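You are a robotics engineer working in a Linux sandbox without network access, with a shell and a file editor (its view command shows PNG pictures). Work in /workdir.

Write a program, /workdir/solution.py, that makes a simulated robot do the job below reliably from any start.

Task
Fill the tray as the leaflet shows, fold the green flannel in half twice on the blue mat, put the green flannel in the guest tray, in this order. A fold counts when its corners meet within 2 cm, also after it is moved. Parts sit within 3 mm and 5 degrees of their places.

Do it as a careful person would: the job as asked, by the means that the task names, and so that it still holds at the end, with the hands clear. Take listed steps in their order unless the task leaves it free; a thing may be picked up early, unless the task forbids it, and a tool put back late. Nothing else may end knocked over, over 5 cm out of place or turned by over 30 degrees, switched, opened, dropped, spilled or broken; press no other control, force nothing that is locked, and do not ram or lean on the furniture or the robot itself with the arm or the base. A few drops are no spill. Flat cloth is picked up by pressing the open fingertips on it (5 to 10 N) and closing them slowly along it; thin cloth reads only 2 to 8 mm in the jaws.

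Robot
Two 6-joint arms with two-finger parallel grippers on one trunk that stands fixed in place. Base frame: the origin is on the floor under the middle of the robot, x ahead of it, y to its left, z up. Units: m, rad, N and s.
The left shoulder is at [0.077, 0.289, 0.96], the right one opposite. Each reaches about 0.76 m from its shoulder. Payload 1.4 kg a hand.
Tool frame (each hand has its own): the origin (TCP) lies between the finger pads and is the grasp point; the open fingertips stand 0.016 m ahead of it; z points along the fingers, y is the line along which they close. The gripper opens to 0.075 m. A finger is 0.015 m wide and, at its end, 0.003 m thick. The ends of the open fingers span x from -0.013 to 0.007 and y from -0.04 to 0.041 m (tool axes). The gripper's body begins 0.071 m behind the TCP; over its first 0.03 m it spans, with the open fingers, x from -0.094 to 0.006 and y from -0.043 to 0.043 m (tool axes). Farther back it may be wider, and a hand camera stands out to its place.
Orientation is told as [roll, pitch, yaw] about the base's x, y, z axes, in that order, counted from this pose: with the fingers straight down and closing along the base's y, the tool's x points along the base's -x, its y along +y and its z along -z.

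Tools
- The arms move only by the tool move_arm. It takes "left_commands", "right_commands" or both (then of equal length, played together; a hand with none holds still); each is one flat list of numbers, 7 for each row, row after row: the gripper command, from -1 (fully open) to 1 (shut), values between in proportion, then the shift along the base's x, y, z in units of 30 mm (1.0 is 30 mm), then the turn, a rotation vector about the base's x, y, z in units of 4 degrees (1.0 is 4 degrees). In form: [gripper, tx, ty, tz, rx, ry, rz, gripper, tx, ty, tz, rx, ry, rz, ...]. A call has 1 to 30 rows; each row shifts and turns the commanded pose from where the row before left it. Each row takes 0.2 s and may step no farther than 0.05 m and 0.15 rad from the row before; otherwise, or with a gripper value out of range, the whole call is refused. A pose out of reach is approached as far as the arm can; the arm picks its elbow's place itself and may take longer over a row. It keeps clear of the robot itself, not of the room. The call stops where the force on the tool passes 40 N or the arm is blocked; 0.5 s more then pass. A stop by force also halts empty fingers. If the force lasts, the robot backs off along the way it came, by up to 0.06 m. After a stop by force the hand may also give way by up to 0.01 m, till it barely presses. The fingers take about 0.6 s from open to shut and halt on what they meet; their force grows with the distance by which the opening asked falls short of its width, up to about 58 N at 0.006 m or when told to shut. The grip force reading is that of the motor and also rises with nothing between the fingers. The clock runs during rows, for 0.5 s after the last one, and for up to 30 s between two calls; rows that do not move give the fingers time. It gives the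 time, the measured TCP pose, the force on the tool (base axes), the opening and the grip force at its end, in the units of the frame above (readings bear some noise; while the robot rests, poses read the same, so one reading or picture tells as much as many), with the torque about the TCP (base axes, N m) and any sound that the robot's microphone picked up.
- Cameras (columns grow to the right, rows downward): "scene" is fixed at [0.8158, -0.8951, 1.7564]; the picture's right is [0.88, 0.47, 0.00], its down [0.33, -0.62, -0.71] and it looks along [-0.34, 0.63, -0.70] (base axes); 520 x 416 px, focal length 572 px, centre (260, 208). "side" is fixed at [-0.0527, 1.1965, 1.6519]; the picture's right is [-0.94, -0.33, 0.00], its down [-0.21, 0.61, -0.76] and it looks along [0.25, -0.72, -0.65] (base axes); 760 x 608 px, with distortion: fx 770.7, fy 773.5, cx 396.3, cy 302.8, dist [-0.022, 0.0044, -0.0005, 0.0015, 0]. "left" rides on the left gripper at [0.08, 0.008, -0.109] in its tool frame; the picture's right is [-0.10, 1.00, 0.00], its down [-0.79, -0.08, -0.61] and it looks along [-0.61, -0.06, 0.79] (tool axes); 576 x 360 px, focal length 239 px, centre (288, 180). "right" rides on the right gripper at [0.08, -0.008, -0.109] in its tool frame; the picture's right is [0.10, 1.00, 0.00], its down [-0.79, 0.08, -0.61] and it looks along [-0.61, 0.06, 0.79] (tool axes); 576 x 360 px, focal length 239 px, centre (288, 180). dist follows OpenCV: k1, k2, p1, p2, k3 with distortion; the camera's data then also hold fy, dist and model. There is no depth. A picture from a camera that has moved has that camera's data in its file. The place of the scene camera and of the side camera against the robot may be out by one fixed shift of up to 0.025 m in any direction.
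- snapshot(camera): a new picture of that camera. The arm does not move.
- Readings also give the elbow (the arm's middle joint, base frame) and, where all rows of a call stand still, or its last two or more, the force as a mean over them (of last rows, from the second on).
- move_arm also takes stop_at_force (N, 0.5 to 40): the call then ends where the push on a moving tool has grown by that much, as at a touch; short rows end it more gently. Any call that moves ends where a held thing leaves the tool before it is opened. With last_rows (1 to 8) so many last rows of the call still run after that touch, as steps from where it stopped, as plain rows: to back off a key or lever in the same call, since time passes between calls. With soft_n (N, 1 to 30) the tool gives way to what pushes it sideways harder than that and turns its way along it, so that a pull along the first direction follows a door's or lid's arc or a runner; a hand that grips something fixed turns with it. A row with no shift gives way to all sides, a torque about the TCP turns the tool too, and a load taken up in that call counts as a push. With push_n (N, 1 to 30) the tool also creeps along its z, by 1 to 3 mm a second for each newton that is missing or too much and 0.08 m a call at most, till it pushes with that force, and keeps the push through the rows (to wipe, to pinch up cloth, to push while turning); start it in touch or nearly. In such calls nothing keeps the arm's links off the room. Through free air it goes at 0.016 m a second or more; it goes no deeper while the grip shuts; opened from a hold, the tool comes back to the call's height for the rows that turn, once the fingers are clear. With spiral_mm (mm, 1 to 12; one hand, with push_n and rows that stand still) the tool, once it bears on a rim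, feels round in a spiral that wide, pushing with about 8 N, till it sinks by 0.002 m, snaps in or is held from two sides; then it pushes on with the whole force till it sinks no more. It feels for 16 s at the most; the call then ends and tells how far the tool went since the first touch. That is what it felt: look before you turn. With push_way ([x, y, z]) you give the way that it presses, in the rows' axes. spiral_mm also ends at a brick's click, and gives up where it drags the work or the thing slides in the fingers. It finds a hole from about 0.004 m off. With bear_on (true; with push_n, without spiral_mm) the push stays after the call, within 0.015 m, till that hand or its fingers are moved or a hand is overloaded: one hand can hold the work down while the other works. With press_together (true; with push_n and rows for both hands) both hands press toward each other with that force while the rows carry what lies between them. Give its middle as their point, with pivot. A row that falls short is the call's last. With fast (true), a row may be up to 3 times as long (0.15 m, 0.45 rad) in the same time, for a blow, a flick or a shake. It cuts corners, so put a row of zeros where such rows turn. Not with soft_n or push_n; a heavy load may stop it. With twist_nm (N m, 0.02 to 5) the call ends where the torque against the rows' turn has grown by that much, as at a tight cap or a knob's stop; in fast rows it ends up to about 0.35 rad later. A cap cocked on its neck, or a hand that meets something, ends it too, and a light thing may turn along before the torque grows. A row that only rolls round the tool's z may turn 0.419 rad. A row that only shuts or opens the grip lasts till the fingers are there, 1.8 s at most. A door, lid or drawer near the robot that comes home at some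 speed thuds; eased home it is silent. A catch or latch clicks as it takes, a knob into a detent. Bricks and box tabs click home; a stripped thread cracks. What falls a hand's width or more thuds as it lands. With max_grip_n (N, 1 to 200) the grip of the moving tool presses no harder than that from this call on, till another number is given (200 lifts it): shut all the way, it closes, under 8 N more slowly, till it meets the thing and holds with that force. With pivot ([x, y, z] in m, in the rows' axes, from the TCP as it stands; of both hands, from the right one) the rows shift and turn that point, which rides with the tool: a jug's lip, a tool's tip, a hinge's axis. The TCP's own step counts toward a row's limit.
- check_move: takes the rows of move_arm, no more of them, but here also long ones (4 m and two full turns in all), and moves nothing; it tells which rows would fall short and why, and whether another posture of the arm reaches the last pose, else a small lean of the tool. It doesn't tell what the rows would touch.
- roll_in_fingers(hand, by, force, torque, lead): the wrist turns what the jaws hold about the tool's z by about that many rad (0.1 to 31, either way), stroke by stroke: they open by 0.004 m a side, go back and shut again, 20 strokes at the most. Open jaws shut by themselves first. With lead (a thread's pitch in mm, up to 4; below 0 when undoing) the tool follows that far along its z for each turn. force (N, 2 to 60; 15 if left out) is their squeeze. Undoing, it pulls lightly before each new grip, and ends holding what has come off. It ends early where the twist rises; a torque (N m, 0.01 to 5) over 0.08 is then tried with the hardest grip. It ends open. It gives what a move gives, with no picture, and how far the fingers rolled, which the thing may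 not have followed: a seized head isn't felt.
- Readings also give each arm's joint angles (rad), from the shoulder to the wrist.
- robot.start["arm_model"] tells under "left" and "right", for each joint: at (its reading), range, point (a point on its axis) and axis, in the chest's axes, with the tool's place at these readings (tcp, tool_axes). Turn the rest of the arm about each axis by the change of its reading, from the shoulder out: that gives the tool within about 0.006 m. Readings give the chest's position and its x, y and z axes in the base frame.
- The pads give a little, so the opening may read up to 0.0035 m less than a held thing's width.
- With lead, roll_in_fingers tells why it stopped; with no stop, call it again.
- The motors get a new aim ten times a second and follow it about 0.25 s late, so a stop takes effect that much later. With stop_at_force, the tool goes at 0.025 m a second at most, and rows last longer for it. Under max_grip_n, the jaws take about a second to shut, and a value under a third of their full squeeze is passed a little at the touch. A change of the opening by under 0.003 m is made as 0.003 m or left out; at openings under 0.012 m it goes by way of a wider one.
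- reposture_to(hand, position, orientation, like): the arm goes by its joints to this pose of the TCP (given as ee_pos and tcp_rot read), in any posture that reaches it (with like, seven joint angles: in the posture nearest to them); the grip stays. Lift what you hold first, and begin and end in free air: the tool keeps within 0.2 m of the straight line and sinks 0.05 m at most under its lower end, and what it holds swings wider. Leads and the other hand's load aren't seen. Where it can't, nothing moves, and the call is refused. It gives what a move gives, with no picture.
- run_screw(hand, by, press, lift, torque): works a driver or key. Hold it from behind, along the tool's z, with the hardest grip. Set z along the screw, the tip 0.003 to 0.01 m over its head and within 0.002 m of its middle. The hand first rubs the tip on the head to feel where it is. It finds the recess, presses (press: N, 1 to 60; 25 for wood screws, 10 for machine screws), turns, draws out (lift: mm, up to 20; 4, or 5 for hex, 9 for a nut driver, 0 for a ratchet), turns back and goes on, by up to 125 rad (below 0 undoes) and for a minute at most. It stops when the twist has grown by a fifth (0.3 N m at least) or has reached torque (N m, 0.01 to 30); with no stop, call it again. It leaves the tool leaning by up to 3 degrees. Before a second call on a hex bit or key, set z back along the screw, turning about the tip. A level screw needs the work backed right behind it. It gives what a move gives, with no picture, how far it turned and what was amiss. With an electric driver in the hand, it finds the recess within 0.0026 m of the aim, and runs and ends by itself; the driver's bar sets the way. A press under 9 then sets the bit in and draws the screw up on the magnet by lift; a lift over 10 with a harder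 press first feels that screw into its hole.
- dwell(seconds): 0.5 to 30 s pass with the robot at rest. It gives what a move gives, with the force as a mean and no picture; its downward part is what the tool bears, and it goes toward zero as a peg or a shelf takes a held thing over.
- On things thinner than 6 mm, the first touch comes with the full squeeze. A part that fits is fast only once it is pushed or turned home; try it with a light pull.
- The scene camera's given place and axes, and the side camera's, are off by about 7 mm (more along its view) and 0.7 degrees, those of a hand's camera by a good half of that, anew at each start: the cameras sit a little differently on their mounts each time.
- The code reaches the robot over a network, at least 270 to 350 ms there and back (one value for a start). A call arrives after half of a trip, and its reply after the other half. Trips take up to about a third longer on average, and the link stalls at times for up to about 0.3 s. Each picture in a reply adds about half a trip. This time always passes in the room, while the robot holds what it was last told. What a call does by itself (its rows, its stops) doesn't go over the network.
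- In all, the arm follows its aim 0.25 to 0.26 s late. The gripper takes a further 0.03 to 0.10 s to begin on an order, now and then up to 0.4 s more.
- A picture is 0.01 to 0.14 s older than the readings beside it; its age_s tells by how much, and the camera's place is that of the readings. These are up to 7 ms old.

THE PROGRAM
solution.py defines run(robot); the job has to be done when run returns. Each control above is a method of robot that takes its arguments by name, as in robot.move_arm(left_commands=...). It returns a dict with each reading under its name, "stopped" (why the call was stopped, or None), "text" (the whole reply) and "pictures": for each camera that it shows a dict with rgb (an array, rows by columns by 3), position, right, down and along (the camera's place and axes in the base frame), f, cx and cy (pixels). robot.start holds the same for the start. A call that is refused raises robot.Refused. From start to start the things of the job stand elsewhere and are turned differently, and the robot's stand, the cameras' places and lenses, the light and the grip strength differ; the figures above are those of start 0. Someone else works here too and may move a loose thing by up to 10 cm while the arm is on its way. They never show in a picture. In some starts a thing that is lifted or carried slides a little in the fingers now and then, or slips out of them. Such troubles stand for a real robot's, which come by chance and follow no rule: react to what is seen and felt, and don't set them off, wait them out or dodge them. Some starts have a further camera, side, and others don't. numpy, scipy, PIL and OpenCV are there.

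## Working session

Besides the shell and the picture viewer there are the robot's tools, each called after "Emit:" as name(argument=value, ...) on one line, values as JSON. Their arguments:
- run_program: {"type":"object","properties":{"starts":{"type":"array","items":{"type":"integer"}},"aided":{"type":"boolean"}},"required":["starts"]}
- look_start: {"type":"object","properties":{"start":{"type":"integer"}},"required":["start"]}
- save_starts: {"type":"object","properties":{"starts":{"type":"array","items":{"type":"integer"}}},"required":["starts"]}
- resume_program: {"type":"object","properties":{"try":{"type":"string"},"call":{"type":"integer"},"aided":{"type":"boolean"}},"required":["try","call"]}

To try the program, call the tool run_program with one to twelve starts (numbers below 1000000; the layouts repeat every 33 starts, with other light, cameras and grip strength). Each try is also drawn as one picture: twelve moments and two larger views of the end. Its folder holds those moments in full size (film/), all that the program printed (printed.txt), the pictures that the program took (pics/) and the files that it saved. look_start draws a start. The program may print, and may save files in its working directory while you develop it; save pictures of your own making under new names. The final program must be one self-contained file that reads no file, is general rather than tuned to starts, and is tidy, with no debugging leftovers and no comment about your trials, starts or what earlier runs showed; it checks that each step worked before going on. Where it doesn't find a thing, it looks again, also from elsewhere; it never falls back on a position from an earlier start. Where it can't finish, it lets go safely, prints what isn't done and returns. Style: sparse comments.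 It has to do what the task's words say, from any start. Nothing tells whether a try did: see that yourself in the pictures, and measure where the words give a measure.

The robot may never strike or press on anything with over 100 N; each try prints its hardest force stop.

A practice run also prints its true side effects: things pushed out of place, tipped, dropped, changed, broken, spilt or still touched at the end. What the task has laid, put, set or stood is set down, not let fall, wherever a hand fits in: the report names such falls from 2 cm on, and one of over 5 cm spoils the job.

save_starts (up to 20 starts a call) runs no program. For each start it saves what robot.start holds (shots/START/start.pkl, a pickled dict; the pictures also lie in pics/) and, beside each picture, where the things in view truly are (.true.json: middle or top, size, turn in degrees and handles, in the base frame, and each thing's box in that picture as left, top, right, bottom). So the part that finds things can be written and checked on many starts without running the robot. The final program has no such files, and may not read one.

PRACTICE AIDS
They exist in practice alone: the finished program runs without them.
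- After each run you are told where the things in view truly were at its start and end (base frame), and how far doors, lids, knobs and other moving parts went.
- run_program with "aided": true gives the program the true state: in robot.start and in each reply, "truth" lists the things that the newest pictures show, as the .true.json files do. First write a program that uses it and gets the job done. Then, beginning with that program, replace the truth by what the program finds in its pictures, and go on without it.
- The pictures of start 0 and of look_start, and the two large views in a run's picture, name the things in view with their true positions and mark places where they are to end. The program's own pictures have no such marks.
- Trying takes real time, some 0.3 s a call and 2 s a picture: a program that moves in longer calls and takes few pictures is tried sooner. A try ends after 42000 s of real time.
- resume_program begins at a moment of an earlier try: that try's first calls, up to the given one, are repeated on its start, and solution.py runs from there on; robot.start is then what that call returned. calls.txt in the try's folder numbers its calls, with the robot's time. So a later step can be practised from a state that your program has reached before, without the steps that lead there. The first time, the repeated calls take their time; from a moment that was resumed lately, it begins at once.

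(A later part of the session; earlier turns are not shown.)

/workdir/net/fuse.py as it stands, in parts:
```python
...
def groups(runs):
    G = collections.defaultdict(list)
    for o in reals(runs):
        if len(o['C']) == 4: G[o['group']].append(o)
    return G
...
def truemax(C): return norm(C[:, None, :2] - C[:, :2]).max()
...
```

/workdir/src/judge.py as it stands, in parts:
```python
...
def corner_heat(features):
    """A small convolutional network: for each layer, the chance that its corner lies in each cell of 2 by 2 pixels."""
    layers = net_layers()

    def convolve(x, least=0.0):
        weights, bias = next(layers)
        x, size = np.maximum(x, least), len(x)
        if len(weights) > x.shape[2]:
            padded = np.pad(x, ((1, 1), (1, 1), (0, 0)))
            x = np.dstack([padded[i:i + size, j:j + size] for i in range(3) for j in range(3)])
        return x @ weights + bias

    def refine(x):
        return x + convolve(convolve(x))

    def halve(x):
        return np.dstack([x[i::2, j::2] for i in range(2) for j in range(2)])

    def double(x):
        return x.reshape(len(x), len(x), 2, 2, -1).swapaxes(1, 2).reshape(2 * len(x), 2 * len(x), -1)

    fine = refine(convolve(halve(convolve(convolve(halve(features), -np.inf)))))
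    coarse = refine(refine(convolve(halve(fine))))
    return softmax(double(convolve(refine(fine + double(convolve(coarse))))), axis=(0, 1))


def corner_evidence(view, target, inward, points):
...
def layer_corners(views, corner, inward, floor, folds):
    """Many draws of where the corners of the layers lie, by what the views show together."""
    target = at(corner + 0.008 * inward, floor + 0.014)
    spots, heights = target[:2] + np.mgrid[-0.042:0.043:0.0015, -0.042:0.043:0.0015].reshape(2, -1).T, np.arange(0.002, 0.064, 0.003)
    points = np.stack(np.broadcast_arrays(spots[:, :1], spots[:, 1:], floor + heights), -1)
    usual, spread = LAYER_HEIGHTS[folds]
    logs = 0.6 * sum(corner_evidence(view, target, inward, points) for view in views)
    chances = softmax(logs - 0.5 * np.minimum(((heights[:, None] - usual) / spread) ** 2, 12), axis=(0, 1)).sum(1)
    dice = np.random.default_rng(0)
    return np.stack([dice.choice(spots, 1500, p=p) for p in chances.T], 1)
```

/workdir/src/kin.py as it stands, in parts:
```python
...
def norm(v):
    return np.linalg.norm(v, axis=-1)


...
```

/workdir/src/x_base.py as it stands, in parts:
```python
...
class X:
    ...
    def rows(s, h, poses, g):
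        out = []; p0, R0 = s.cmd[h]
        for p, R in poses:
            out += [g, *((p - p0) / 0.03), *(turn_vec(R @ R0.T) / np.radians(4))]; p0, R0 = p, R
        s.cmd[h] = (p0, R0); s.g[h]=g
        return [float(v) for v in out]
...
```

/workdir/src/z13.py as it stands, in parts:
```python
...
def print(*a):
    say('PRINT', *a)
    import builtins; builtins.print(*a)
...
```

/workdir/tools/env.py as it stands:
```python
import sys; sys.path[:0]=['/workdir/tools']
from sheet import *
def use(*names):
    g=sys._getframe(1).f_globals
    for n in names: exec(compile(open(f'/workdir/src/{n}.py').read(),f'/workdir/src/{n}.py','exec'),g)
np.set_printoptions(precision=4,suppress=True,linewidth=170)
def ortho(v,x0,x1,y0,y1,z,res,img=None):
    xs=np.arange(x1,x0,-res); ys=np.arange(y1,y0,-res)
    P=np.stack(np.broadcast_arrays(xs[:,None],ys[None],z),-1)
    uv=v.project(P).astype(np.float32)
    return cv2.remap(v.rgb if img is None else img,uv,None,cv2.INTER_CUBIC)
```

```bash
cd /workdir; grep -E "\] (trouble|WHERE)" runs/051_start*/say.txt | grep -v -E "flannel|corner|lower half" | sed 's/runs.051_start//; s/.say.txt//' | cut -c1-200; for d in runs/051_start*; do echo $d $(grep -m1 SURVEY $d/say.txt | cut -d']' -f1) moves $(grep -c "] gripped" $d/say.txt); done; cat src/fill.py
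```

```text
142:[98 179s] trouble orange bottle the orange bottle has slipped out of the fingers
146:[211 400s] trouble toothpaste the candle has been moved
149:[127 243s] trouble pink bottle the candle has been moved
153:[172 307s] trouble orange bottle the orange bottle does not go in
157:[341 640s] trouble candle the candle has been moved
runs/051_start135 [422 801s moves 9
runs/051_start138 [508 900s moves 11
runs/051_start142 [580 1017s moves 12
runs/051_start146 [529 984s moves 11
runs/051_start149 [510 948s moves 9
runs/051_start151 [538 917s moves 10
runs/051_start153 [612 1113s moves 11
runs/051_start155 [499 946s moves 10
runs/051_start157 [531 994s moves 11
runs/051_start160 [466 810s moves 10
runs/051_start162 [486 900s moves 10
runs/051_start164 [490 895s moves 10


# ---------------------------------------------------------------- filling the tray

ABOVE_PARTS = TABLE + 0.085
# Where to look for parts: the hand, the place relative to the tray, the hand's spin.
LOOKOUTS = (('right', (-0.14, -0.19), 0), ('right', (-0.15, -0.33), 0), ('right', (-0.02, -0.23), 0), ('right', (0.06, -0.2), 1),
            ('right', (0.06, -0.25), -1), ('right', (0.21, -0.2), 0))
ELSEWHERE = (('right', (-0.16, -0.27), 1), ('right', (-0.16, -0.27), -1), ('right', (0.02, -0.34), 0), ('right', (0.2, -0.32), 0),
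             ('right', (0.1, -0.12), 0), ('right', (-0.08, -0.05), 0), ('left', (-0.1, -0.05), 0), ('left', (0.08, -0.05), 0),
             ('left', (0.2, 0.06), 0), ('left', (-0.05, 0.18), 0))


class Filler:
    def __init__(self, rig):
        self.rig = rig
        self.tray = Fixtures(rig.world)
        self.parts = kit(self.tray)

    # ---- finding

    def screens(self, part):
        return [self.tray] + [thing for thing in self.rig.things if thing is not part]

    def set_down(self, part, pose):
        on_tray = floor_at(pose[0][:2], self.rig.world.tray) > TABLE
        part.put(pose, self.tray if on_tray else None)
        if part not in self.rig.things:
            self.rig.things.append(part)

    def accept(self, part, fit):
        self.set_down(part, fit.pose)
        part.yaw_doubt = np.hypot(np.sqrt(fit.spread[5, 5]), 0.005)

    def forget(self, part):
        part.base, part.seated = None, False
        self.rig.things = [thing for thing in self.rig.things if thing is not part]

    def refit(self, part, views, shift=0.003, least=FOUND):
        """Follow a resting part over a short way; None if it is out of sight."""
        fit = Fit(part.shape, part.pose, views, resting_doubt(part.shape, part.pose, shift, part.yaw_doubt), self.screens(part))
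        note('refit', self, part, fit)
        if fit.merit > least:
            self.accept(part, fit)
        return bool(fit.merit > least) if fit.seen > 0.4 or fit.merit > least else None

    def examine(self, target, first=None, count=2):
        """Close views of a place from several sides."""
        rig, views = self.rig, []
        for arm in sorted(rig.arms.values(), key=lambda arm: (arm is not first, norm(target - arm_base(arm.hand)))):
            for side in (1, -1):
                for swerve, distance in itertools.product((0.8, 0.55, 0.3, 0.1), (0.19, 0.23, 0.28, 0.34)):
                    with contextlib.suppress(Trouble):
                        views.append(rig.inspect(arm, target, distance, (0.1, 0.85), (side * swerve,)))
                        break
            rig.park(arm)
            if len(views) >= count:
                break
        return views

    def find_tray(self):
        """Look anew where the tray stands, in case it has been pushed."""
        rig, world = self.rig, self.rig.world
        arm, before = rig.arms['right'], world.tray.copy()
        world.tray_may_move(0.005)
        view = rig.inspect(arm, carry(self.tray.pose, at((0.02, 0), 0.02)), 0.34)
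        note('tray', self, self.parts[0], str(view.tray_met), world.tray - before)
        if (view.tray_met or 0) < 0.3:
            world.tray_may_move(0.004, scan_table(view, False, before[:2], (0.12, 0.12))[0])
            if (rig.look(arm).tray_met or 0) < 0.3:
                world.tray_may_move(0.004, before)

    def survey(self, lookouts=LOOKOUTS):
        """Find the parts that are not yet in their places."""
        rig, views = self.rig, []
        for hand, places in itertools.groupby(lookouts, key=lambda lookout: lookout[0]):
            for _, offset, spin in places:
                with contextlib.suppress(Trouble):
                    views.append(rig.inspect(rig.arms[hand], carry(self.tray.pose, at(offset, 0.02)), 0.31, spin=spin))
            rig.park(rig.arms[hand])
        loose = sorted((part for part in self.parts if not part.seated), key=lambda part: part.shape in (POT, TUBE, LID))
        for part in loose:
            if part in rig.things and self.refit(part, views) is False:
                self.forget(part)
        for search in (self.glance_for, self.search_for):
            for part in loose:
                if part not in rig.things:
                    search(part, views, self.free_spots(0.12 if lookouts is LOOKOUTS else 0.27))

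    def free_spots(self, leftmost):
        rig = self.rig
        xy = rig.world.tray[:2] + np.mgrid[-0.27:0.33:0.003, -0.42:leftmost:0.003].reshape(2, -1).T
        spots = np.c_[xy, floor_at(xy, rig.world.tray)]
        rooms = [thing.distance(spots + 0.005 * UP) - 0.005 for thing in rig.things] + [leaflet_distance(spots, rig.world.tray) + 0.02]
        return spots[np.min(rooms, 0) > 0]

    def glance_for(self, part, views, spots):
        fit = first_sure(standing_fits(part.shape, views, spots, self.screens(part)))
        note('found', self, part, fit)
        if fit.merit > SURE:
            self.accept(part, fit)

    def search_for(self, part, views, spots):
        """Look for a part in any attitude, and take a closer look at what seems to be it."""
        shape, screens = part.shape, self.screens(part)
        seats = [shifted(part.seat, rise * UP) for rise in (0, 0.007)] if part.host is self.tray or part.host.seated else []
        for closer in range(3):
            by_seat = (Fit(shape, seat, views, free_doubt(shape, seat, 0.005, 0.2), screens, (9, 7, 5, 4, 3, 3)) for seat in seats)
            fit = first_sure(itertools.chain(standing_fits(shape, views, spots, screens), by_seat, fallen_fits(shape, views, spots, screens)))
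            if fit.merit < SURE:
                others = (shifted(fit.pose, rise * UP) for rise in (0, -0.012, 0.012))
                fit = first_sure(itertools.chain([fit], (Fit(shape, p, views, free_doubt(shape, p, 0.008, 0.2), screens, (9, 7, 5, 4, 3, 3)) for p in others)))
            note('searched', self, part, fit)
            if closer and fit.merit > FOUND:
                return self.accept(part, fit)
            if closer == 2 or fit.merit < 0.08:
                return None
            views = views + self.examine(carry(fit.pose, shape.middle))

    # ---- moving

    def steer(self, arm, offset, goal, gain=0.8):
        """Move the aim by what a frame on the tool misses of its goal, never far from the hand; gives what it misses then."""
        miss = gap(goal, compose(arm.pose, offset))
        step = np.where(np.abs(miss) > [0.004, 0.004, 0.004, 0.03, 0.03, 0.03], 1.0, gain) * miss
        aim = compose(nudged(compose(arm.aimed(), offset), step), invert(offset))
        lead = aim[0] - arm.pose[0]
        aim = shifted(aim, np.clip(lead, [-0.014, -0.014, -0.022], [0.014, 0.014, 0.03]) - lead)
        if not self.rig.line(arm, aim, pace=0.012, rest=1):
            raise Trouble(f'the {arm.hand} hand was stopped')
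        return gap(goal, compose(arm.pose, offset))

    def aloft(self, arm, tool, least, opening=None):
        """The lowest pose over this one from which the hand can travel."""
        best = (-1.0, None)
        for rise in np.arange(least, least + 0.16, 0.015):
            pose = arm.leaning(shifted(tool, rise * UP), most=0.3, margin=0.02)
            if pose:
                room = self.rig.clearance(arm, [arm.joints_for(pose)], opening)
                best = max(best, (room, pose), key=lambda pair: pair[0])
                if room > 0.018:
                    break
        if best[1] is None:
            raise Trouble(f'the {arm.hand} arm has no room to rise')
        return best[1]

    def rise(self, arm, least=0.02):
        tool = arm.pose
        self.rig.line(arm, shifted(tool, least * UP), self.aloft(arm, tool, least + 0.01), pace=0.018)

    def close_in(self, part, move):
        """Bring the open fingers down around the part, watching it all the way."""
        rig, arm = self.rig, move.arm
        twin, offset = compose(invert(part.pose), move.start), invert(move.hold)
        closing = move.start[1] @ move.hold[1][:, 1]
        upward = unit(UP - closing * closing[2])

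        def goal(rise):
            return shifted(compose(part.pose, twin), rise * upward)

        rig.travel(arm, self.aloft(arm, compose(move.start, move.hold), 0.05, move.grip.wide), move.grip.wide)
        view = rig.look(arm)
        moved = [other for other in self.parts if other in rig.things and not other.seated and self.refit(other, [view], 0.002, FOLLOWED) is False]
        if moved and part.alarms < 2:
            part.alarms += 1
            raise Trouble(f'the {moved[0].name} has been moved')
        over = part.top - carry(move.start, move.grip.point)[2] + 0.02
        rig.line(arm, compose(goal(over + 0.012), move.hold), pace=0.02)
        for rises in ((over,), (over / 2, 0.006)):
            for rise in rises:
                self.steer(arm, offset, goal(rise))
            if self.refit(part, [rig.look(arm)], 0.0011, FOLLOWED) is False:
                raise Trouble(f'the {part.name} has been moved')
        for _ in range(7):
            miss = self.steer(arm, offset, goal(0))
            note('close in', self, part, miss)
            if norm(miss[:2]) < 0.0013 and abs(miss[2]) < 0.0012:
                break
        if norm(miss[:3]) > 0.005:
            raise Trouble(f'the fingers do not get around the {part.name}')
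        return compose(part.pose, twin)

    def take(self, part, move):
        rig, arm, shape = self.rig, move.arm, part.shape
        move.start = start = self.close_in(part, move)
        rig.jaws(arm, 0, max_grip_n=part.squeeze)
        rig.send({arm.hand: [arm.aim] * 2})
        note('shut', self, part, arm.opening - move.grip.width)
        if not max(move.grip.width - 0.007, 0.0003) < arm.opening < move.grip.width + 0.004:
            raise Trouble(f'the {part.name} is not in the fingers')
        view = rig.look(arm)
        pad, closing = carry(start, move.grip.point), arm.pose[1][:, 1]
        spin = rz(gap(arm.pose, compose(start, move.hold))[5] * (has_fallen(start) or not shape.is_round))
        guess = pad + closing * (closing @ (arm.pose[0] - pad)) + spin @ (start[0] - pad), spin @ start[1]
        fit = Fit(shape, guess, [view], resting_doubt(shape, guess, 0.0006, 0.015), self.screens(part), (4, 3, 2, 2))
        note('gripped', self, part, fit)
        part.put(fit.pose if fit.merit > FOLLOWED else guess, arm)
        rig.lowest = TABLE
        self.note_load(part, arm)
        self.rise(arm, 0.02 + part.sunk * (norm(start[0] - part.seat[0]) < 0.02 if part.host is self.tray else 0))
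        self.watch_hold(part, move)

    def note_load(self, part, arm):
        outline = carry(part.local, np.vstack([part.shape.points[::5], part.shape.points[::5] * [1, 1, 0.5]]))
        arm.load = np.c_[outline, np.zeros(len(outline))]

    def holds(self, move):
        return move.arm.grip > 0.99 and move.arm.opening > min(move.grip.width / 10, 0.002)

    def watch_hold(self, part, move):
        """See how the part sits in the fingers: as before, swivelled, or slid."""
        arm, shape = move.arm, part.shape
        if not self.holds(move):
            raise Trouble(f'the {part.name} has slipped out of the fingers')
        view, screens = self.rig.look(arm), self.screens(part)
        if view.tray_met is not None and view.tray_met < 0.15:
            self.rig.world.tray_may_move(0.012)
            view = self.rig.look(arm)
        pad, closing = carry(arm.pose, PAD * UP), arm.pose[1][:, 1]
        level, sag = unit(cross(closing, UP)), 0.04 if move.grip.width < 0.006 else 0.008

        def fitted(guess, slide, pivot, rock):
            twists = [np.r_[way, 0, 0, 0] for way in (slide * UP, 0.4 * slide * level, 0.0003 * closing)]
            twists += [np.r_[cross(way, guess[0] - pad), way] for way in (pivot * closing, rock * level, 0.006 * UP)]
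            return Fit(shape, guess, [view], np.transpose(twists) @ twists, screens, (9, 6, 4, 3, 2, 2)[3 * (pivot < 0.01):])

        fits = [fitted(part.pose, *doubts) for doubts in ((0.0003, 0.006, 0.006), (0.0004, 0.06, sag), (0.005, 0.08, sag))]
        if max(fit.met for fit in fits) < 0.35:
            swung = [(pad + turn(a * closing) @ (part.pose[0] - pad), turn(a * closing) @ part.pose[1]) for a in np.arange(-0.6, 0.61, 0.05)]
            slides = np.array([a * level - b * UP for a in np.arange(-0.008, 0.0081, 0.001) for b in np.arange(0, 0.03, 0.001)])
            fits.append(fitted(best_of(shape, [view], swung, slides, screens)[0], 0.002, 0.03, sag))
        fit = fits[np.argmax([fit.met - handicap for fit, handicap in zip(fits, (0, 0.1, 0.2, 0.3))])]
        note('held', self, part, fit, fits)
        if fit.merit > FOLLOWED:
            part.put(fit.pose, arm)
            self.note_load(part, arm)

    def lower(self, part, move):
        """Bring the held part down into its place; true if it got there. Fingers stay above the rim of a pot or dish."""
        rig, arm = self.rig, move.arm
        twin, sunk = compose(invert(part.seat), move.goal) if move.seats else None, part.sunk * move.seats

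        def goal(rise, aside=0):
            return shifted(compose(part.seat, twin) if move.seats else move.goal, rise * UP + aside)

        def to(rise, aside=0):
            return self.steer(arm, part.local, goal(rise, aside))

        def settle(rises, aside=0):
            for rise in rises:
                miss = to(rise, aside)
                note('over', self, part, rise, miss)
                if rise <= rises[-1] + 0.001 and norm(miss[:2]) < 0.0006 and abs(miss[2]) < 0.003:
                    break

        rig.travel(arm, self.aloft(arm, compose(goal(0), invert(part.local)), sunk + 0.035), pace=0.025)
        self.watch_hold(part, move)
        closing = arm.pose[1][:, 1]
        for along, across_ in ((0, 0), (1, 0), (-1, 0), (0, 1), (0, -1)):
            aside = 0.002 * (along * cross(closing, UP) + across_ * closing)
            rig.line(arm, compose(goal(sunk + 0.028), invert(part.local)), pace=0.018)
            for rise in (0.02, 0.013):
                to(sunk + rise)
            self.watch_hold(part, move)
            fingers = moved_balls(compose(goal(0), invert(part.local)), hand_balls(arm.hand, JAW))
            short = max(0.0, goal(sunk)[0][2] - fingers[:, 2].min() + 0.0025) * (move.seats and part.host is not self.tray)
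            settle(sunk + np.array([0.008, 0.005, 0.003, 0.002, 0.002, 0.002]), aside)
            for rise in np.r_[np.arange(sunk - 0.003, short + 0.002, -0.006), [short] * 4]:
                miss = to(rise, aside)
                lag = (arm.pose[0] - arm.aimed()[0])[2]
                note('in', self, part, rise, miss, lag)
                if lag > 0.017 or rise == short and miss[2] > -0.0007:
                    break
            if short and lag < 0.017:
                settle([short] * 6)
            if rise - miss[2] < max(short + 0.003, sunk - 0.005) or not move.seats:
                return True
            rig.line(arm, shifted(arm.pose, (sunk + 0.015) * UP), pace=0.018)
        return False

    def release(self, part, move):
        rig, arm = self.rig, move.arm
        note('letting go', self, part, gap(part.pose, move.goal))
        lag = (arm.pose[0] - arm.aimed()[0])[2]
        if lag > 0.01:
            rig.line(arm, shifted(arm.aimed(), (lag - 0.007) * UP))
        rig.jaws(arm, arm.opening + move.grip.play + 0.001, 3)
        rig.send({arm.hand: [arm.aim] * 2})
        arm.load = np.zeros((0, 4))
        self.set_down(part, move.rest)
        part.yaw_doubt += 0.03
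        rig.world.tray_may_move(0.0007)
        rig.lowest = ABOVE_PARTS
        self.rise(arm, max(part.top - arm.pose[0][2] + 0.025, 0.02))

    def check(self, part, views):
        """See whether the part sits in its place."""
        shape, screens = part.shape, self.screens(part)
        seat = min(part.copies(part.seat), key=lambda pose: norm(gap(pose, part.pose)))
        free = Fit(shape, seat, views, free_doubt(shape, seat, 0.004, 0.12), screens, (9, 6, 4, 3, 2, 2))
        upright = nudged(seat, gap(free.pose, seat) * [1, 1, 0, 0, 0, 1])
        home = max((Fit(shape, pose, views, resting_doubt(shape, pose, 0.002, 0.2), screens) for pose in (seat, upright)), key=lambda fit: fit.met)
        fit = free if free.met > home.met + 0.1 else home
        off = gap(fit.pose, seat)
        note('check', self, part, fit, off, [home, free])
        if fit.merit < FOLLOWED:
            self.forget(part)
            return
        self.accept(part, fit)
        leeway = (3 if shape is CANDLE else 1) * (1 + 0.15 * max(part.placings - 1, 0))
        errors = norm(off[:2]) / (0.002 if shape is SOAP else 0.003), off[2] / 0.0028, tilt_of(fit.pose) / 0.06, off[5] / 0.05 * (not shape.is_round)
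        part.seated = np.abs(errors).max() < leeway
        if part.seated:
            self.set_down(part, between(seat, nudged(seat, gap(home.pose, seat) * [1, 1, 0, 0, 0, 1]), 0.5))

    def put_back(self, part, move):
        """After a mishap: set down what is still held, and get the hand out of the way."""
        rig, arm = self.rig, move.arm
        if part.base is arm and self.holds(move):
            move.goal, move.rest, move.seats = move.start, move.start, False
            with contextlib.suppress(Trouble):
                self.lower(part, move)
                self.release(part, move)
        if part.base is arm and self.holds(move):
            below = carry(part.pose, part.shape.points)
            drop = (below[:, 2] - floor_at(below[:, :2], rig.world.tray)).min()
            rig.line(arm, shifted(arm.pose, -drop * UP), pace=0.01, stop_at_force=12)
        if arm.grip > 0.99:
            rig.jaws(arm, min(arm.opening + 0.014, JAW), 3)
        if part.base is arm:
            self.forget(part)
        arm.load, rig.lowest = np.zeros((0, 4)), ABOVE_PARTS
        self.rise(arm)
        rig.park(arm)

    def shift(self, part, move):
        """Carry out one lift; true if it went as planned."""
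        try:
            self.take(part, move)
            if not self.lower(part, move):
                raise Trouble(f'the {part.name} does not go in')
            self.release(part, move)
        except Trouble as trouble:
            note('trouble', self, part, trouble)
            self.put_back(part, move)
            self.find_tray()
            self.survey()
            return False
        part.placings += move.seats
        if not move.seats:
            self.rig.park(move.arm)
        return True

    def seat(self, part):
        """Get one part into its place, whatever has become of it on the way."""
        rig, wary, arm = self.rig, True, None
        for _ in range(14):
            for lookouts in (LOOKOUTS, ELSEWHERE, LOOKOUTS + ELSEWHERE):
                if part not in rig.things:
                    self.survey(lookouts)
            if part not in rig.things:
                return
            middle, count = carry(part.pose, part.shape.middle), 3 if part.shape is TUBE else 2
            if norm(part.pose[0] - part.seat[0]) < 0.012:
                self.check(part, self.examine(middle, arm, count))
            elif not part.shape.is_round:
                part.yaw_doubt = 0.1
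                if self.refit(part, self.examine(middle, None, count)) is False:
                    self.forget(part)
            if part.seated:
                return
            if part not in rig.things:
                continue
            fallen = has_fallen(part.pose)
            move = Planner(rig, part).first_move(wary)
            note('plan', self, part, move)
            if move is None:
                if not self.make_room(part):
                    return
            elif self.shift(part, move):
                wary, arm = fallen or move.seats, move.arm
            else:
                wary = True

    def make_room(self, part):
        """Take the nearest loose neighbour to the bay."""
        loose = [thing for thing in self.rig.things if thing is not part and not thing.seated and thing.base is None]
        for other in sorted(loose, key=lambda thing: norm(thing.pose[0] - part.pose[0]))[:3]:
            move = Planner(self.rig, other).to_stop(other.pose)
            if move and norm(other.pose[0] - part.pose[0]) < 0.15:
                self.shift(other, move)
                return True
        return False

    def review(self):
        """Look once more at all that has been seated and is not covered."""
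        views = [view for y in (0.04, -0.04) for view in self.examine(carry(self.tray.pose, at((0.11, y), 0.05)))]
        for part in self.parts:
            if part.seated and part.shape not in (CANDLE, POT, DISH):
                fit = Fit(part.shape, part.pose, views, resting_doubt(part.shape, part.pose, 0.002, 0.05), self.screens(part))
                note('review', self, part, fit, gap(fit.pose, part.seat))
                if fit.seen > 0.4 and (fit.merit < FOLLOWED or norm(gap(fit.pose, part.pose)[:2]) > 0.003):
                    part.seated = False

    def fill(self):
        """Seat the parts in the leaflet's order; of its first four, those behind the tray go first."""
        self.rig.lowest, self.rig.heap = ABOVE_PARTS, 0.05
        for part in self.parts:
            if isinstance(part.base, Arm):
                self.forget(part)
        self.survey()
        behind = [part for part in self.parts[:4] if part in self.rig.things and carry(invert(self.tray.pose), part.pose[0])[1] > -0.14]
        for round_ in range(2):
            if round_:
                self.review()
            for part in behind + [part for part in self.parts if part not in behind]:
                if not part.seated:
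                    note('next', self, part)
                    self.seat(part)
                if not round_ and not part.seated and (part not in self.rig.things or norm(part.pose[0] - part.seat[0]) > 0.012):
                    raise Trouble(f'the {part.name} could not be put in its place')
```

```bash
cd /workdir; for s in 160 162 157 149; do echo "== $s"; awk '/SURVEY/{f=1} f' runs/051_start$s/say.txt | grep -E "SURVEY|picked|kite|corner taken|trailed|STOP|TROUBLE|near taken|strip|STATE F2" | sed -E 's/\| T .* open ([0-9.]+)/o\1/; s/STOP.*left the tool.*/SLIP/; s/ quad .*//; s/^\[[0-9]+ /[/; s/STATE F2 .*/F2/; s/strip .*/strip/; s/ +/ /g; s/False/F/g; s/True/T/g' | cut -c1-90 | tr '\n' ' ' | fold -w 3000; echo; done | cut -c1-5000 | head -c 14000
```

```text
== 160
[810s] SURVEY None 302 o0.26 [827s] picked (147,249) T o0.25 | l 3 (-7,-3,-4) w5.5 [845s] kite 326 (96,8) F T o0.4 | l 3 (-9,6,-6) w5.3 [874s] picked (96,8) F o0.39 | l 1 (-6,16,-12) w8.3 [889s] picked top (96,8) F o0.4 | l 2 (-24,14,2) w8.4 [904s] kite 230 (134,97) F F o0.3 | l 2 (-11,22,-13) w7.8 [935s] picked (134,97) F o0.32 | l 3 (3,-6,11) w7.8 [950s] picked top (134,97) F o0.33 | l 3 (-32,-46,-20) w6.2 [965s] kite 279 (74,82) T F o0.45 | l 3 (-65,-26,-12) w6.0 [994s] SLIP [996s] picked (74,82) T o0.47 | l 1 (-5,0,-2) w3.8 [1014s] kite 334 (36,30) F T o0.54 | l 1 (-5,1,-3) w3.6 [1035s] corner taken o0.54 | l 1 (-3,2,-2) w3.6 | r 3 (-3,-14,1) w8.5 [1067s] picked (36,30) F o0.58 | l 3 (5,-17,-6) w9.0 [1086s] picked top (36,30) F o0.58 | l 3 (-33,-59,-19) w5.9 [1102s] kite 255 (88,92) F F o0.42 | l 2 (54,-129,-21) w5.7 [1111s] TROUBLE Trouble('no corner of the flannel came free') o0.42 [1124s] SURVEY None 432 o0.43 [1143s] picked (-35,174) F o0.44 | l 0 (-5,-8,26) w8.5 [1160s] kite 340 (31,28) F T o0.46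 | l 0 (-13,0,14) w3.5 [1181s] corner taken o0.43 | l 0 (-11,2,15) w3.5 | r 2 (-3,-7,-6) w7.1 [1216s] trailed F 485 o0.42 | r 2 (-2,-3,-17) w6.9 [1234s] picked (54,153) T o0.44 | l 1 (-9,-4,12) w6.0 | r 2 (-1,-3,-18) w6.9 [1262s] trailed T 848 o0.67 | r 2 (-0,-2,-24) w6.7 [1284s] SURVEY [(12,-29) (19,286)] 848 o0.67 [1313s] near taken o0.72 | l 0 (-4,10,-1) w4.1 | r 3 (-2,-10,-0) w3.6 [1357s] strip [1433s] F2 
== 162
[900s] SURVEY None 246 o0.23 [918s] picked (130,303) T o0.23 | l 3 (-2,1,-0) w6.6 [934s] kite 370 (-69,100) T F o0.43 | l 3 (4,-2,-0) w6.3 [957s] kite 362 (34,12) T T o0.37 | l 3 (2,-2,2) w6.3 [977s] corner taken o0.36 | l 3 (4,-0,-0) w6.3 | r 1 (-5,-20,1) w7.7 [1009s] picked (34,12) T o0.38 | l 1 (-21,-11,-10) w6.6 [1024s] kite 363 (-12,43) T T o0.48 | l 1 (-21,-10,-8) w5.9 [1045s] corner taken o0.45 | l 1 (-16,-4,-13) w5.9 | r 3 (4,-21,6) w5.6 [1078s] trailed F 511 o0.45 | r 3 (-10,-15,0) w5.3 [1090s] SLIP [1097s] picked (97,149) F o0.42 | l 2 (35,29,8) w8.4 | r 3 (-9,-16,1) w5.3 [1126s] trailed T 736 o0.55 | r 3 (-10,-16,3) w5.3 [1144s] SURVEY [(-1,90) (72,353)] 736 o0.55 [1172s] near taken o0.5 | l 1 (-1,-14,40) w7.0 | r 0 (-10,-27,4) w5.9 [1209s] TROUBLE Trouble('the lower half does not lie flat') o0.41 | l 1 (3,-15,40) w6.6 |  [1252s] SURVEY None 677 o0.63 [1270s] picked (-15,11) T o0.62 | l 3 (-0,-0,1) w5.9 [1286s] kite 352 (35,20) T T o0.43 | l 3 (1,-3,-2) w5.6 [1308s] corner taken o0.42 | l 3 (-2,-3,0) w5.6 | r 1 (1,-23,7) w3.5 [1345s] trailed F 468 o0.41 | r 1 (-9,-20,2) w3.5 [1358s] SLIP [1361s] picked (80,136) F o0.41 | l 2 (35,-27,22) w6.3 | r 1 (-10,-19,2) w3.5 [1390s] trailed T 864 o0.68 | r 1 (-9,-19,2) w3.5 [1413s] SURVEY [(-23,63) (31,342)] 864 o0.68 [1439s] near taken o0.66 | l 3 (-9,-16,-1) w6.6 | r 0 (-5,-9,16) w7.7 [1439s] TROUBLE Trouble('a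 corner is doubled') o0.66 | l 3 (-9,-16,-1) w6.6 | r 0 (-5,-9,1 [1485s] SURVEY None 825 o0.77 [1504s] picked (262,298) T o0.74 | l 3 (-24,16,4) w4.6 [1520s] kite 384 (56,-33) T T o0.46 | l 3 (-25,9,8) w4.6 [1542s] corner taken o0.46 | l 3 (-25,10,10) w4.6 | r 1 (-3,1,17) w5.9 [1578s] trailed F 565 o0.41 | r 1 (-12,0,14) w5.3 [1598s] picked (34,173) T o0.42 | l 0 (-3,1,26) w3.2 | r 1 (-12,-0,14) w5.3 [1628s] trailed T 830 o0.7 | r 1 (-12,2,14) w5.3 [1650s] SURVEY [(8,-6) (0,307)] 830 o0.7 [1669s] SLIP [1676s] near taken o0.69 | l 3 (-2,7,-1) w3.8 | r 2 (1,-15,4) w5.9 [1737s] strip [1842s] F2 [2266s] SURVEY None 289 o0.29 [2278s] picked top (7,41) T o0.28 | l 0 (13,-23,-0) w4.9 [2294s] kite 281 (58,83) T F o0.29 | l 3 (3,-27,2) w4.9 [2321s] picked (58,83) T o0.28 | l 2 (-34,13,13) w7.7 [2336s] picked top (58,83) T o0.28 | l 2 (-36,-9,16) w8.4 [2352s] kite 237 (64,138) T F o0.26 | l 2 (-40,1,6) w7.3 [2392s] picked (64,138) T o0.27 | l 0 (-1,-1,1) w3.2 [2410s] kite 373 (19,-5) F T o0.44 | l 0 (1,-2,1) w3.5 [2431s] corner taken o0.42 | l 0 (2,-1,1) w3.5 | r 2 (2,-0,16) w7.0 [2468s] trailed F 496 o0.38 | r 2 (-9,-1,14) w6.6 [2488s] picked (77,136) F o0.36 | l 3 (-17,2,-9) w6.3 | r 2 (-11,2,14) w6.6 [2517s] trailed F 531 o0.42 | r 2 (-10,0,14) w6.6 [2534s] SURVEY None 531 o0.42 [2554s] picked (63,68) T o0.46 | l 1 (1,-2,0) w5.3 [2570s] kite 359 (41,2) T T o0.52 | l 1 (-1,-4,1) w5.3 [2590s] corner taken o0.49 | l 1 (1,-3,0) w3.5 | r 3 (2,-9,12) w4.9 [2628s] trailed F 590 o0.53 | r 3 (-9,-6,8) w4.9 [2647s] picked (-12,200) T o0.5 | l 0 (-1,2,-1) w3.5 | r 3 (-9,-5,8) w4.9 [2682s] trailed T 1065 o0
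.85 | r 3 (-9,-6,8) w4.9 [2699s] SURVEY [(-50,2) (-22,315)] 1065 o0.85 [2724s] near taken o0.95 | l 1 (2,6,20) w2.8 | r 2 (-2,-12,2) w5.3 [2771s] strip [2851s] F2 [3220s] SURVEY None 274 o0.26 [3233s] picked top (15,46) F o0.25 | l 0 (-9,0,-11) w8.4 [3248s] kite 246 (57,130) F F o0.39 | l 0 (-7,-1,-12) w8.0 [3271s] SLIP [3274s] picked (57,130) F o0.47 | l 2 (16,0,30) w6.6 [3291s] kite 327 (87,4) T T o0.34 | l 2 (4,-12,29) w6.3 [3311s] corner taken o0.31 | l 2 (8,-10,30) w6.3 | r 0 (-3,-25,8) w6.6 [3344s] trailed F 513 o0.37 | r 0 (-11,-19,4) w6.3 [3364s] picked (101,141) F o0.37 | l 1 (32,11,0) w7.7 | r 0 (-11,-20,4) w6.3 [3393s] trailed F 513 o0.42 | r 0 (-10,-20,2) w4.2 [3411s] SURVEY None 513 o0.42 [3422s] SLIP [3425s] picked (26,298) T o0.48 | l 2 (0,0,3) w3.2 [3445s] kite 390 (-83,81) F F o0.44 | l 2 (1,-2,3) w3.2 [3468s] kite 399 (-13,19) F T o0.39 | l 2 (-0,-2,3) w3.2 [3490s] corner taken o0.37 | l 2 (-1,-2,5) w3.2 | r 0 (-3,1,1) w4.2 [3527s] trailed F 547 o0.43 | r 0 (-2,4,-1) w4.2 [3552s] picked (29,168) T o0.45 | l 3 (-3,-5,-0) w5.9 | r 0 (-1,5,-1) w4.2 [3582s] trailed T 897 o0.72 | r 0 (-2,5,-1) w4.2 [3604s] SURVEY [(19,-26) (-6,288)] 897 o0.72 [3629s] near taken o0.72 | l 2 (-2,9,3) w5.6 | r 1 (0,-12,4) w3.5 [3682s] strip [3772s] F2 
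== 157
[994s] SURVEY None 237 o0.22 [1013s] picked (67,246) T o0.22 | l 3 (-4,3,-3) w7.8 [1030s] kite 373 (-33,46) T T o0.48 | l 3 (3,1,-4) w7.0 [1050s] corner taken o0.46 | l 3 (2,1,-5) w7.0 | r 1 (-3,0,6) w4.9 [1081s] trailed F 618 o0.47 | r 1 (-5,5,4) w4.6 [1100s] picked (32,169) T o0.46 | l 0 (-3,-1,1) w5.4 | r 1 (-5,5,4) w4.6 [1129s] trailed T 858 o0.7 | r 1 (-5,6,4) w4.6 [1146s] SURVEY [(28,-20) (-12,293)] 858 o0.7 [1176s] near taken o0.72 | l 3 (-2,6,0) w5.7 | r 2 (4,-11,7) w5.4 [1221s] strip [1300s] F2 [1355s] TROUBLE Trouble('the left hand cannot pinch the flannel where it lies') o0.28 [1393s] TROUBLE Trouble('the left hand cannot pinch the flannel where it lies') o0.28 [1409s] SURVEY None 285 o0.28 [1421s] picked top (-6,-110) T o0.24 | l 0 (-27,-2,15) w8.1 [1437s] kite 132 (136,214) F F o0.25 | l 0 (-12,23,11) w7.8 [1467s] picked (136,214) F o0.26 | l 1 (56,54,-15) w8.4 [1483s] picked top (136,214) F o0.24 | l 1 (23,45,-24) w10.8 [1501s] kite 122 (150,222) T F o0.24 | l 1 (13,-51,-24) w8.9 [1531s] picked (150,222) T o0.25 | l 1 (68,6,-14) w8.4 [1545s] picked top (150,222) T o0.23 | l 1 (45,-13,-23) w10.0 [1566s] kite 106 (169,223) F F o0.2 | l 1 (-78,-38,-25) w8.4 [1596s] picked (169,223) F o0.22 | l 1 (-15,17,-16) w10.0 [1621s] picked top (169,223) F o0.21 | l 1 (-26,17,-23) w10.8 [1638s] kite 157 (136,183) T F o0.26 | l 3 (85,-11,-16) w9.7 [1666s] picked (136,183) T o0.27 | l 1 (9,27,-9) w7.0 [1682s] kite 242 (96,111) T F o0.42 | l 1 (-61,-45,9) w7.0 [1702s] TROUBLE Trouble('no corner of the flannel came free') o0.42 [1715s] SURVEY None 455 o0.44 [1730s] picked (-11,215) T o0.42 | l 2 (-2,-1,2) w3.5 [1747s] kite 365 (10,17) T T o0.37 | l 2 (0,-1,1) w3.5 [1764s] corner taken o0.35 | l 2 (0,0,1) w3.5 | r 0 (1,-4,-1) w3.8 [1801s] trailed F 501 o0.45 | r 0 (-3,-1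,-2) w3.8 [1819s] picked (100,273) F o0.41 | l 1 (51,-66,-8) w6.5 | r 0 (-2,-1,-3) w3.8 [1852s] trailed T 816 o0.66 | r 0 (-2,-1,-2) w3.5 [1874s] SURVEY [(-13,89) (137,369)] 816 o0.66 [1901s] near taken o0.61 | l 2 (-0,4,0) w6.5 | r 3 (-9,-18,4) w5.7 [1955s] strip [2036s] F2 [2109s] SURVEY None 247 o0.24 [2122s] picked top (39,23) F o0.21 | l 1 (-11,1,-6) w10.8 [2137s] kite 79 (214,223) F F o0.16 | l 1 (-10,2,-8) w10.5 [2165s] picked (214,223) F o0.21 | l 0 (37,48,5) w13.2 [2181s] picked top (214,223) F o0.2 | l 0 (23,21,-8) w16.2 [2198s] kite 63 (183,273) F F o0.16 | l 0 (27,10,-9) w15.1 [2229s] picked (183,273) F o0.17 | l 1 (18,-1,-21) w10.5 [2250s] picked top (183,273) F o0.17 | l 1 (3,-11,-31) w7.8 [2270s] kite 207 (173,104) T F o0.31 | l 0 (-67,-6,-9) w7.3 [2304s] picked (173,104) T o0.34 | l 2 (2,-13,-12) w3.8 [2319s] kite 358 (-3,41) T T o0.51 | l 2 (-5,-17,-5) w3.8 [2339s] corner taken o0.49 | l 2 (-4,-12,-13) w3.8 | r 0 (-14,8,-3) w6.7 [2371s] trailed F 551 o0.43 | r 0 (-13,13,-9) w5.7 [2391s] picked (21,191) T o0.55 | l 1 (-5,-1,0) w7.0 | r 0 (-14,12,-9) w5.7 [2424s] trailed T 953 o0.74 | r 0 (-16,9,-8) w3.8 [2442s] SURVEY [(3,-10) (5,305)] 953 o0.74 [2467s] near taken o0.77 
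| l 2 (-3,5,6) w3.5 | r 3 (-2,-12,-0) w3.5 [2513s] strip [2593s] F2 [2600s] STOP stopped in row 5 (left hand): the force on the tool passed its limit at 40 N  
== 149
[948s] SURVEY None 233 o0.23 [965s] SLIP [967s] picked (77,280) F o0.24 | l 3 (-20,16,14) w2.7 [987s] kite 363 (-37,67) F F o0.42 | l 3 (31,-26,-17) w2.7 [1013s] kite 358 (1,23) F F o0.48 | l 3 (59,-34,3) w2.7 [1039s] kite 357 (7,13) F F o0.45 | l 3 (57,-37,-0) w2.7 [1070s] picked (7,13) F o0.46 | l 1 (1,-2,4) w4.6 [1086s] kite 360 (48,-5) T T o0.51 | l 1 (0,-3,3) w4.6 [1108s] corner taken o0.48 | l 1 (1,-2,3) w4.6 | r 3 (-15,-4,5) w3.8 [1140s] trailed F 489 o0.38 | r 3 (-7,-11,5) w3.4 [1155s] picked (72,210) T o0.35 | l 2 (-1,-1,3) w3.4 | r 3 (-7,-11,6) w3.4 [1184s] trailed T 759 o0.64 | r 3 (-7,-11,6) w3.4 [1206s] SURVEY [(71,-38) (-17,261)] 759 o0.64 [1233s] near taken o0.72 | l 1 (-2,1,6) w3.4 | r 0 (1,-13,-0) w4.2 [1280s] strip [1366s] F2 [1374s] STOP stopped in row 4 (left hand): the force on the tool passed its limit at 40 N  [2039s] SURVEY None 274 o0.27 [2051s] picked top (14,39) T o0.26 | l 2 (-3,5,-3) w4.2 [2066s] kite 359 (19,14) T T o0.41 | l 2 (-4,2,-6) w4.2 [2082s] corner taken o0.37 | l 2 (-5,3,-5) w4.2 | r 0 (-16,-8,-4) w4.2 [2119s] trailed F 368 o0.29 | r 0 (-1,-14,-5) w4.2 [2138s] picked (83,121) F o0.29 | l 1 (-30,16,-9) w3.8 | r 0 (-1,-14,-5) w4.2 [2167s] trailed F 443 o0.37 | r 0 (-2,-13,-5) w4.2 [2190s] SURVEY None 443 o0.37 [2204s] picked (105,153) T o0.41 | l 1 (-4,-21,2) w4.9 [2221s] kite 366 (32,-3) F T o0.41 | l 1 (-11,18,-4) w4.6 [2243s] corner taken o0.39 | l 1 (-8,20,3) w4.6 | r 3 (-16,-6,4) w4.2 [2275s] trailed F 558 o0.46 | r 3 (-6,-15,2) w4.2 [2291s] picked (41,182) T o0.46 | l 0 (-1,-0,4) w3.4 | r 3 (-6,-15,3) w4.2 [2324s] trailed F 643 o0.53 | r 3 (-6,-15,2) w4.2 [2341s]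 SURVEY None 643 o0.53 [2355s] picked (4,274) T o0.55 | l 1 (-0,-2,-0) w4.2 [2372s] kite 369 (33,-7) F T o0.45 | l 1 (1,1,1) w3.8 [2389s] corner taken o0.43 | l 1 (1,1,1) w3.8 | r 3 (7,-15,2) w3.4 [2426s] trailed F 525 o0.44 | r 3 (-5,-13,-1) w3.4 [2451s] picked (33,148) T o0.46 | l 2 (0,-0,47) w3.4 | r 3 (-4,-12,-1) w3.4 [2480s] trailed T 819 o0.66 | r 3 (-5,-12,-0) w3.4 [2502s] SURVEY [(22,8) (43,323)] 819 o0.66 [2530s] near taken o0.64 | l 1 (-0,5,16) w4.9 | r 0 (-1,-21,-0) w4.2 [2581s] strip [2662s] F2 
```

```bash
cd /workdir; cp -r src src_v10; python - <<'E'
s=open('src/judge.py').read()
s=s.replace("""axis=(0, 1)).sum(1)
    dice = np.random.default_rng(0)
    return np.stack([dice.choice(spots, 1500, p=p) for p in chances.T], 1)""","""axis=(0, 1))
    dice = np.random.default_rng(0)
    return np.stack([dice.choice(points.reshape(-1, 3), 1500, p=p) for p in chances.reshape(-1, 4).T], 1)""")
open('src/judge.py','w').write(s)
E
cd net; cat > chk2.py <<'E'
from common import *
import collections, time
use('kin', 'cam', 'world', 'judge', 'weights')
from fuse import groups, truemax
def view_of(o):
    v = object.__new__(View); v.rgb = o['rgb']; v.free = o['mask']; v.pose = o['pose']; v.focal = o['focal']; v.centre = o['centre']; return v
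rng = np.random.default_rng(0); rows = []
for key, g in groups(sys.argv[1].split(',')).items():
    o = g[0]; S = layer_corners(list(map(view_of, g)), np.median(o['C'], 0)[:2] + rng.standard_normal(2) * .003, o['inward'], o['floor'], 2)
    X=S[...,:2]; m = norm(X[:, :, None] - X[:, None]).max((1, 2)); M=S.mean(0); C=o['C'][[0,1,3,2]]; e=(M-C)[:,:2]; e=norm(e-np.median(e,0))
    rows.append((key,o['tag'],truemax(o['C']) * 1e3, np.median(m) * 1e3, (m < .02).mean(), (norm(np.diff(M,axis=0))*1e3).round(1), (norm(X.std(0))*1e3).round(1), (e*1e3).round(), (M[0,2]-o['floor'])*1e3))
rows.sort(key=lambda r:-r[7].max())
for r in rows:
    if r[3]<25: print('%-11s %-3s true %.0f est %.0f P%.2f d3 %s sd %s err %s zB %.1f'%r)
E
OMP_NUM_THREADS=1 python chk2.py 051; ls syn_*
```

```text
051:157:3   F2  true 46 est 21 P0.25 d3 [ 5.6 27.5 26.4] sd [2.2 2.1 2.7 1.7] err [ 1.  2. 25.  1.] zB 4.2
051:160:1   F2  true 39 est 23 P0.02 d3 [ 1.7 16.  18.8] sd [1.9 3.2 1.7 1.8] err [21.  1.  1.  2.] zB 4.4
051:157:6   BAY true 18 est 9 P1.00 d3 [ 3.6  6.2 10.2] sd [1.8 3.4 1.9 1.7] err [18.  1.  1.  0.] zB 5.6
051:160:2   F2  true 25 est 19 P0.79 d3 [ 1.7 15.6 15.7] sd [2.1 2.5 1.7 1.7] err [17.  1.  1.  1.] zB 5.1
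051:160:3   BAY true 22 est 11 P0.97 d3 [8.4 9.5 8.3] sd [4.  6.9 3.9 1.8] err [16.  1.  1.  1.] zB 5.8
051:135:0   F2  true 24 est 20 P0.33 d3 [ 8.2  6.2 27.9] sd [2.  7.  2.  1.9] err [ 0. 15.  0.  0.] zB 3.9
051:155:9   F2  true 14 est 12 P1.00 d3 [ 1.3 16.6 10.5] sd [2.7 1.8 2.5 1.8] err [13.  0.  1.  0.] zB 4.6
051:149:14  BAY true 17 est 18 P0.84 d3 [ 0.7  5.8 27.8] sd [2.7 3.4 2.1 1.7] err [8. 1. 1. 1.] zB 6.7
051:153:0   F2  true 32 est 21 P0.26 d3 [14.  26.8 27. ] sd [1.9 6.3 5.3 4.2] err [0. 5. 8. 0.] zB 3.3
051:149:0   F2  true 17 est 18 P0.77 d3 [ 4.2 14.7 12.6] sd [3.9 1.6 1.6 1.9] err [6. 0. 0. 1.] zB 6.1
051:149:13  F2  true 14 est 17 P0.94 d3 [ 4.2  9.1 25.8] sd [4.  6.1 1.9 1.7] err [5. 6. 2. 1.] zB 4.5
051:146:0   F2  true 17 est 17 P0.84 d3 [ 5.  13.1 18.9] sd [4.2 6.2 1.8 1.8] err [3. 5. 0. 0.] zB 4.6
051:149:3   BAY true 20 est 20 P0.47 d3 [ 5.7 14.  11.9] sd [3.8 1.6 1.7 1.9] err [5. 0. 0. 1.] zB 5.1
051:155:4   BAY true 24 est 24 P0.00 d3 [ 2.8 17.3 24.7] sd [2.9 2.6 1.7 1.6] err [4. 2. 0. 1.] zB 5.2
051:157:5   F2  true 11 est 12 P1.00 d3 [ 4.5 15.  15. ] sd [3.6 1.8 1.8 1.9] err [4. 0. 0. 0.] zB 5.6
051:162:9   BAY true 23 est 23 P0.03 d3 [ 7.4 13.7 24.4] sd [2.1 7.1 1.9 1.9] err [1. 4. 0. 0.] zB 4.5
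051:138:0   F2  true 8 est 9 P1.00 d3 [ 6.8 10.  13.1] sd [1.7 4.3 1.8 1.7] err [0. 3. 0. 1.] zB 3.1
051:146:1   BAY true 18 est 18 P0.91 d3 [ 5.4  7.9 19.2] sd [2.  3.9 2.  1.9] err [1. 3. 1. 1.] zB 3.7
051:153:6   BAY true 14 est 14 P1.00 d3 [ 8.3  8.2 14.3] sd [2.5 4.9 1.8 1.7] err [0. 3. 0. 1.] zB 3.6
051:155:10  BAY true 11 est 11 P1.00 d3 [ 6.9 11.5  9.7] sd [3.2 2.1 2.1 1.8] err [3. 0. 0. 0.] zB 3.6
051:162:1   F2  true 9 est 9 P1.00 d3 [ 3.5  8.9 10.1] sd [3.  3.5 1.9 1.6] err [3. 3. 1. 1.] zB 5.0
051:149:1   F2  true 21 est 21 P0.23 d3 [11.4 12.5 16.8] sd [2.7 1.7 1.8 1.9] err [2. 0. 1. 1.] zB 3.5
051:151:0   F2  true 14 est 14 P1.00 d3 [ 1.8 13.5 17.6] sd [2.3 3.  1.7 1.7] err [1. 2. 0. 0.] zB 4.9
051:151:1   BAY true 19 est 18 P0.92 d3 [ 8.1 14.3 13. ] sd [1.6 3.7 1.7 1.8] err [1. 2. 0. 1.] zB 4.0
051:153:5   F2  true 9 est 10 P1.00 d3 [ 5.6 25.4 10.7] sd [1.7 2.5 1.6 1.6] err [0. 2. 1. 0.] zB 3.5
051:155:3   F2  true 17 est 17 P0.93 d3 [ 8.  18.3 11.1] sd [3.3 5.4 1.8 1.9] err [2. 1. 0. 0.] zB 3.6
051:162:8   F2  true 19 est 19 P0.69 d3 [ 5.  12.6 20.3] sd [1.9 3.4 1.8 2. ] err [0. 2. 0. 1.] zB 3.5
051:162:15  F2  true 16 est 16 P0.98 d3 [ 5.9  8.9 16. ] sd [3.1 2.7 1.7 1.8] err [1. 2. 0. 0.] zB 4.7
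051:162:16  BAY true 19 est 20 P0.55 d3 [14.   7.2 19.3] sd [2.  4.5 2.  1.8] err [0. 2. 0. 0.] zB 4.1
051:164:0   F2  true 26 est 25 P0.17 d3 [20.2 16.1 16.4] sd [ 1.8  4.7 14.7  2. ] err [1. 1. 2. 0.] zB 3.1
051:135:1   F2  true 19 est 18 P0.80 d3 [ 5.1 12.  21.6] sd [1.9 2.3 1.9 1.8] err [0. 1. 0. 1.] zB 3.8
051:135:2   BAY true 18 est 18 P0.87 d3 [ 4.9 13.1 21.7] sd [2.3 1.9 1.8 1.8] err [1. 0. 0. 0.] zB 3.7
051:138:1   BAY true 9 est 9 P1.00 d3 [ 4.3  6.9 11.4] sd [2.1 3.9 1.7 1.6] err [0. 1. 0. 1.] zB 4.0
051:142:3   F2  true 16 est 15 P0.98 d3 [ 5.  11.  23.9] sd [1.7 2.1 1.9 2. ] err [1. 1. 1. 1.] zB 3.8
051:142:4   BAY true 14 est 14 P1.00 d3 [ 4.3  8.  15. ] sd [2.  2.  1.9 2.1] err [1. 1. 1. 1.] zB 4.1
051:149:2   BAY true 19 est 19 P0.68 d3 [10.6 12.9 14.1] sd [1.8 1.5 1.6 1.9] err [0. 0. 1. 1.] zB 4.0
051:149:4   BAY true 20 est 20 P0.42 d3 [ 6.9 13.9 11.4] sd [2.7 1.6 1.9 1.8] err [1. 1. 0. 1.] zB 4.4
051:149:5   BAY true 20 est 21 P0.32 d3 [ 8.4 14.5 12.1] sd [1.9 1.6 1.7 1.9] err [0. 0. 1. 0.] zB 3.0
051:149:7   F2  true 22 est 23 P0.11 d3 [ 6.5 14.8 11.5] sd [2.  2.2 2.3 2.2] err [0. 1. 1. 0.] zB 3.9
051:149:8   F2  true 20 est 20 P0.41 d3 [ 5.3 15.4 10. ] sd [1.9 1.7 1.7 1.9] err [0. 1. 1. 0.] zB 3.1
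051:149:9   F2  true 21 est 21 P0.18 d3 [ 5.2 16.7 10.3] sd [1.8 1.7 1.8 1.7] err [0. 0. 1. 0.] zB 3.6
051:149:10  F2  true 23 est 24 P0.02 d3 [ 6.4 16.1 10.8] sd [1.7 1.8 1.8 1.9] err [0. 1. 0. 1.] zB 3.8
051:153:2   F2  true 15 est 14 P1.00 d3 [ 6.7  7.4 19.1] sd [1.7 2.6 1.9 1.7] err [1. 0. 1. 0.] zB 3.7
051:153:3   BAY true 22 est 23 P0.04 d3 [ 3.2  8.9 19.2] sd [1.9 2.4 1.9 1.8] err [0. 1. 0. 0.] zB 4.7
051:153:4   BAY true 22 est 23 P0.02 d3 [ 3.7  7.8 19.2] sd [1.9 2.5 1.9 1.8] err [1. 1. 0. 0.] zB 4.8
051:157:0   F2  true 13 est 13 P1.00 d3 [ 7.6 25.  11.7] sd [1.9 2.6 1.6 1.6] err [0. 1. 0. 0.] zB 3.9
051:162:0   F2  true 23 est 23 P0.09 d3 [ 6.5 29.9  9.3] sd [1.8 2.2 1.7 1.9] err [1. 1. 0. 0.] zB 3.0
051:162:2   BAY true 22 est 21 P0.11 d3 [ 9.4 14.9 10.6] sd [1.9 2.2 2.  1.9] err [1. 0. 0. 0.] zB 3.8
051:162:3   BAY true 23 est 23 P0.01 d3 [ 9.3 16.6 10.3] sd [1.7 2.1 1.7 1.8] err [1. 0. 0. 0.] zB 2.7
051:162:4   BAY true 25 est 24 P0.00 d3 [ 6.5 22.  10.4] sd [2.  2.7 1.9 1.9] err [1. 1. 0. 0.] zB 3.9
051:162:10  BAY true 23 est 22 P0.03 d3 [ 6.  12.6 23.9] sd [1.8 2.9 1.9 1.7] err [1. 0. 0. 1.] zB 4.6
051:162:11  BAY true 25 est 25 P0.00 d3 [ 5.9 14.4 25.1] sd [1.9 2.  1.8 1.8] err [1. 1. 0. 1.] zB 4.7
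051:164:1   F2  true 17 est 18 P0.85 d3 [ 9.   9.5 14.7] sd [2.2 2.7 2.6 2.5] err [1. 0. 0. 0.] zB 3.6
051:164:2   BAY true 17 est 16 P1.00 d3 [ 8.9 10.9 12.6] sd [1.7 1.9 1.7 1.9] err [1. 1. 1. 1.] zB 3.9
syn_11_0.npz
```

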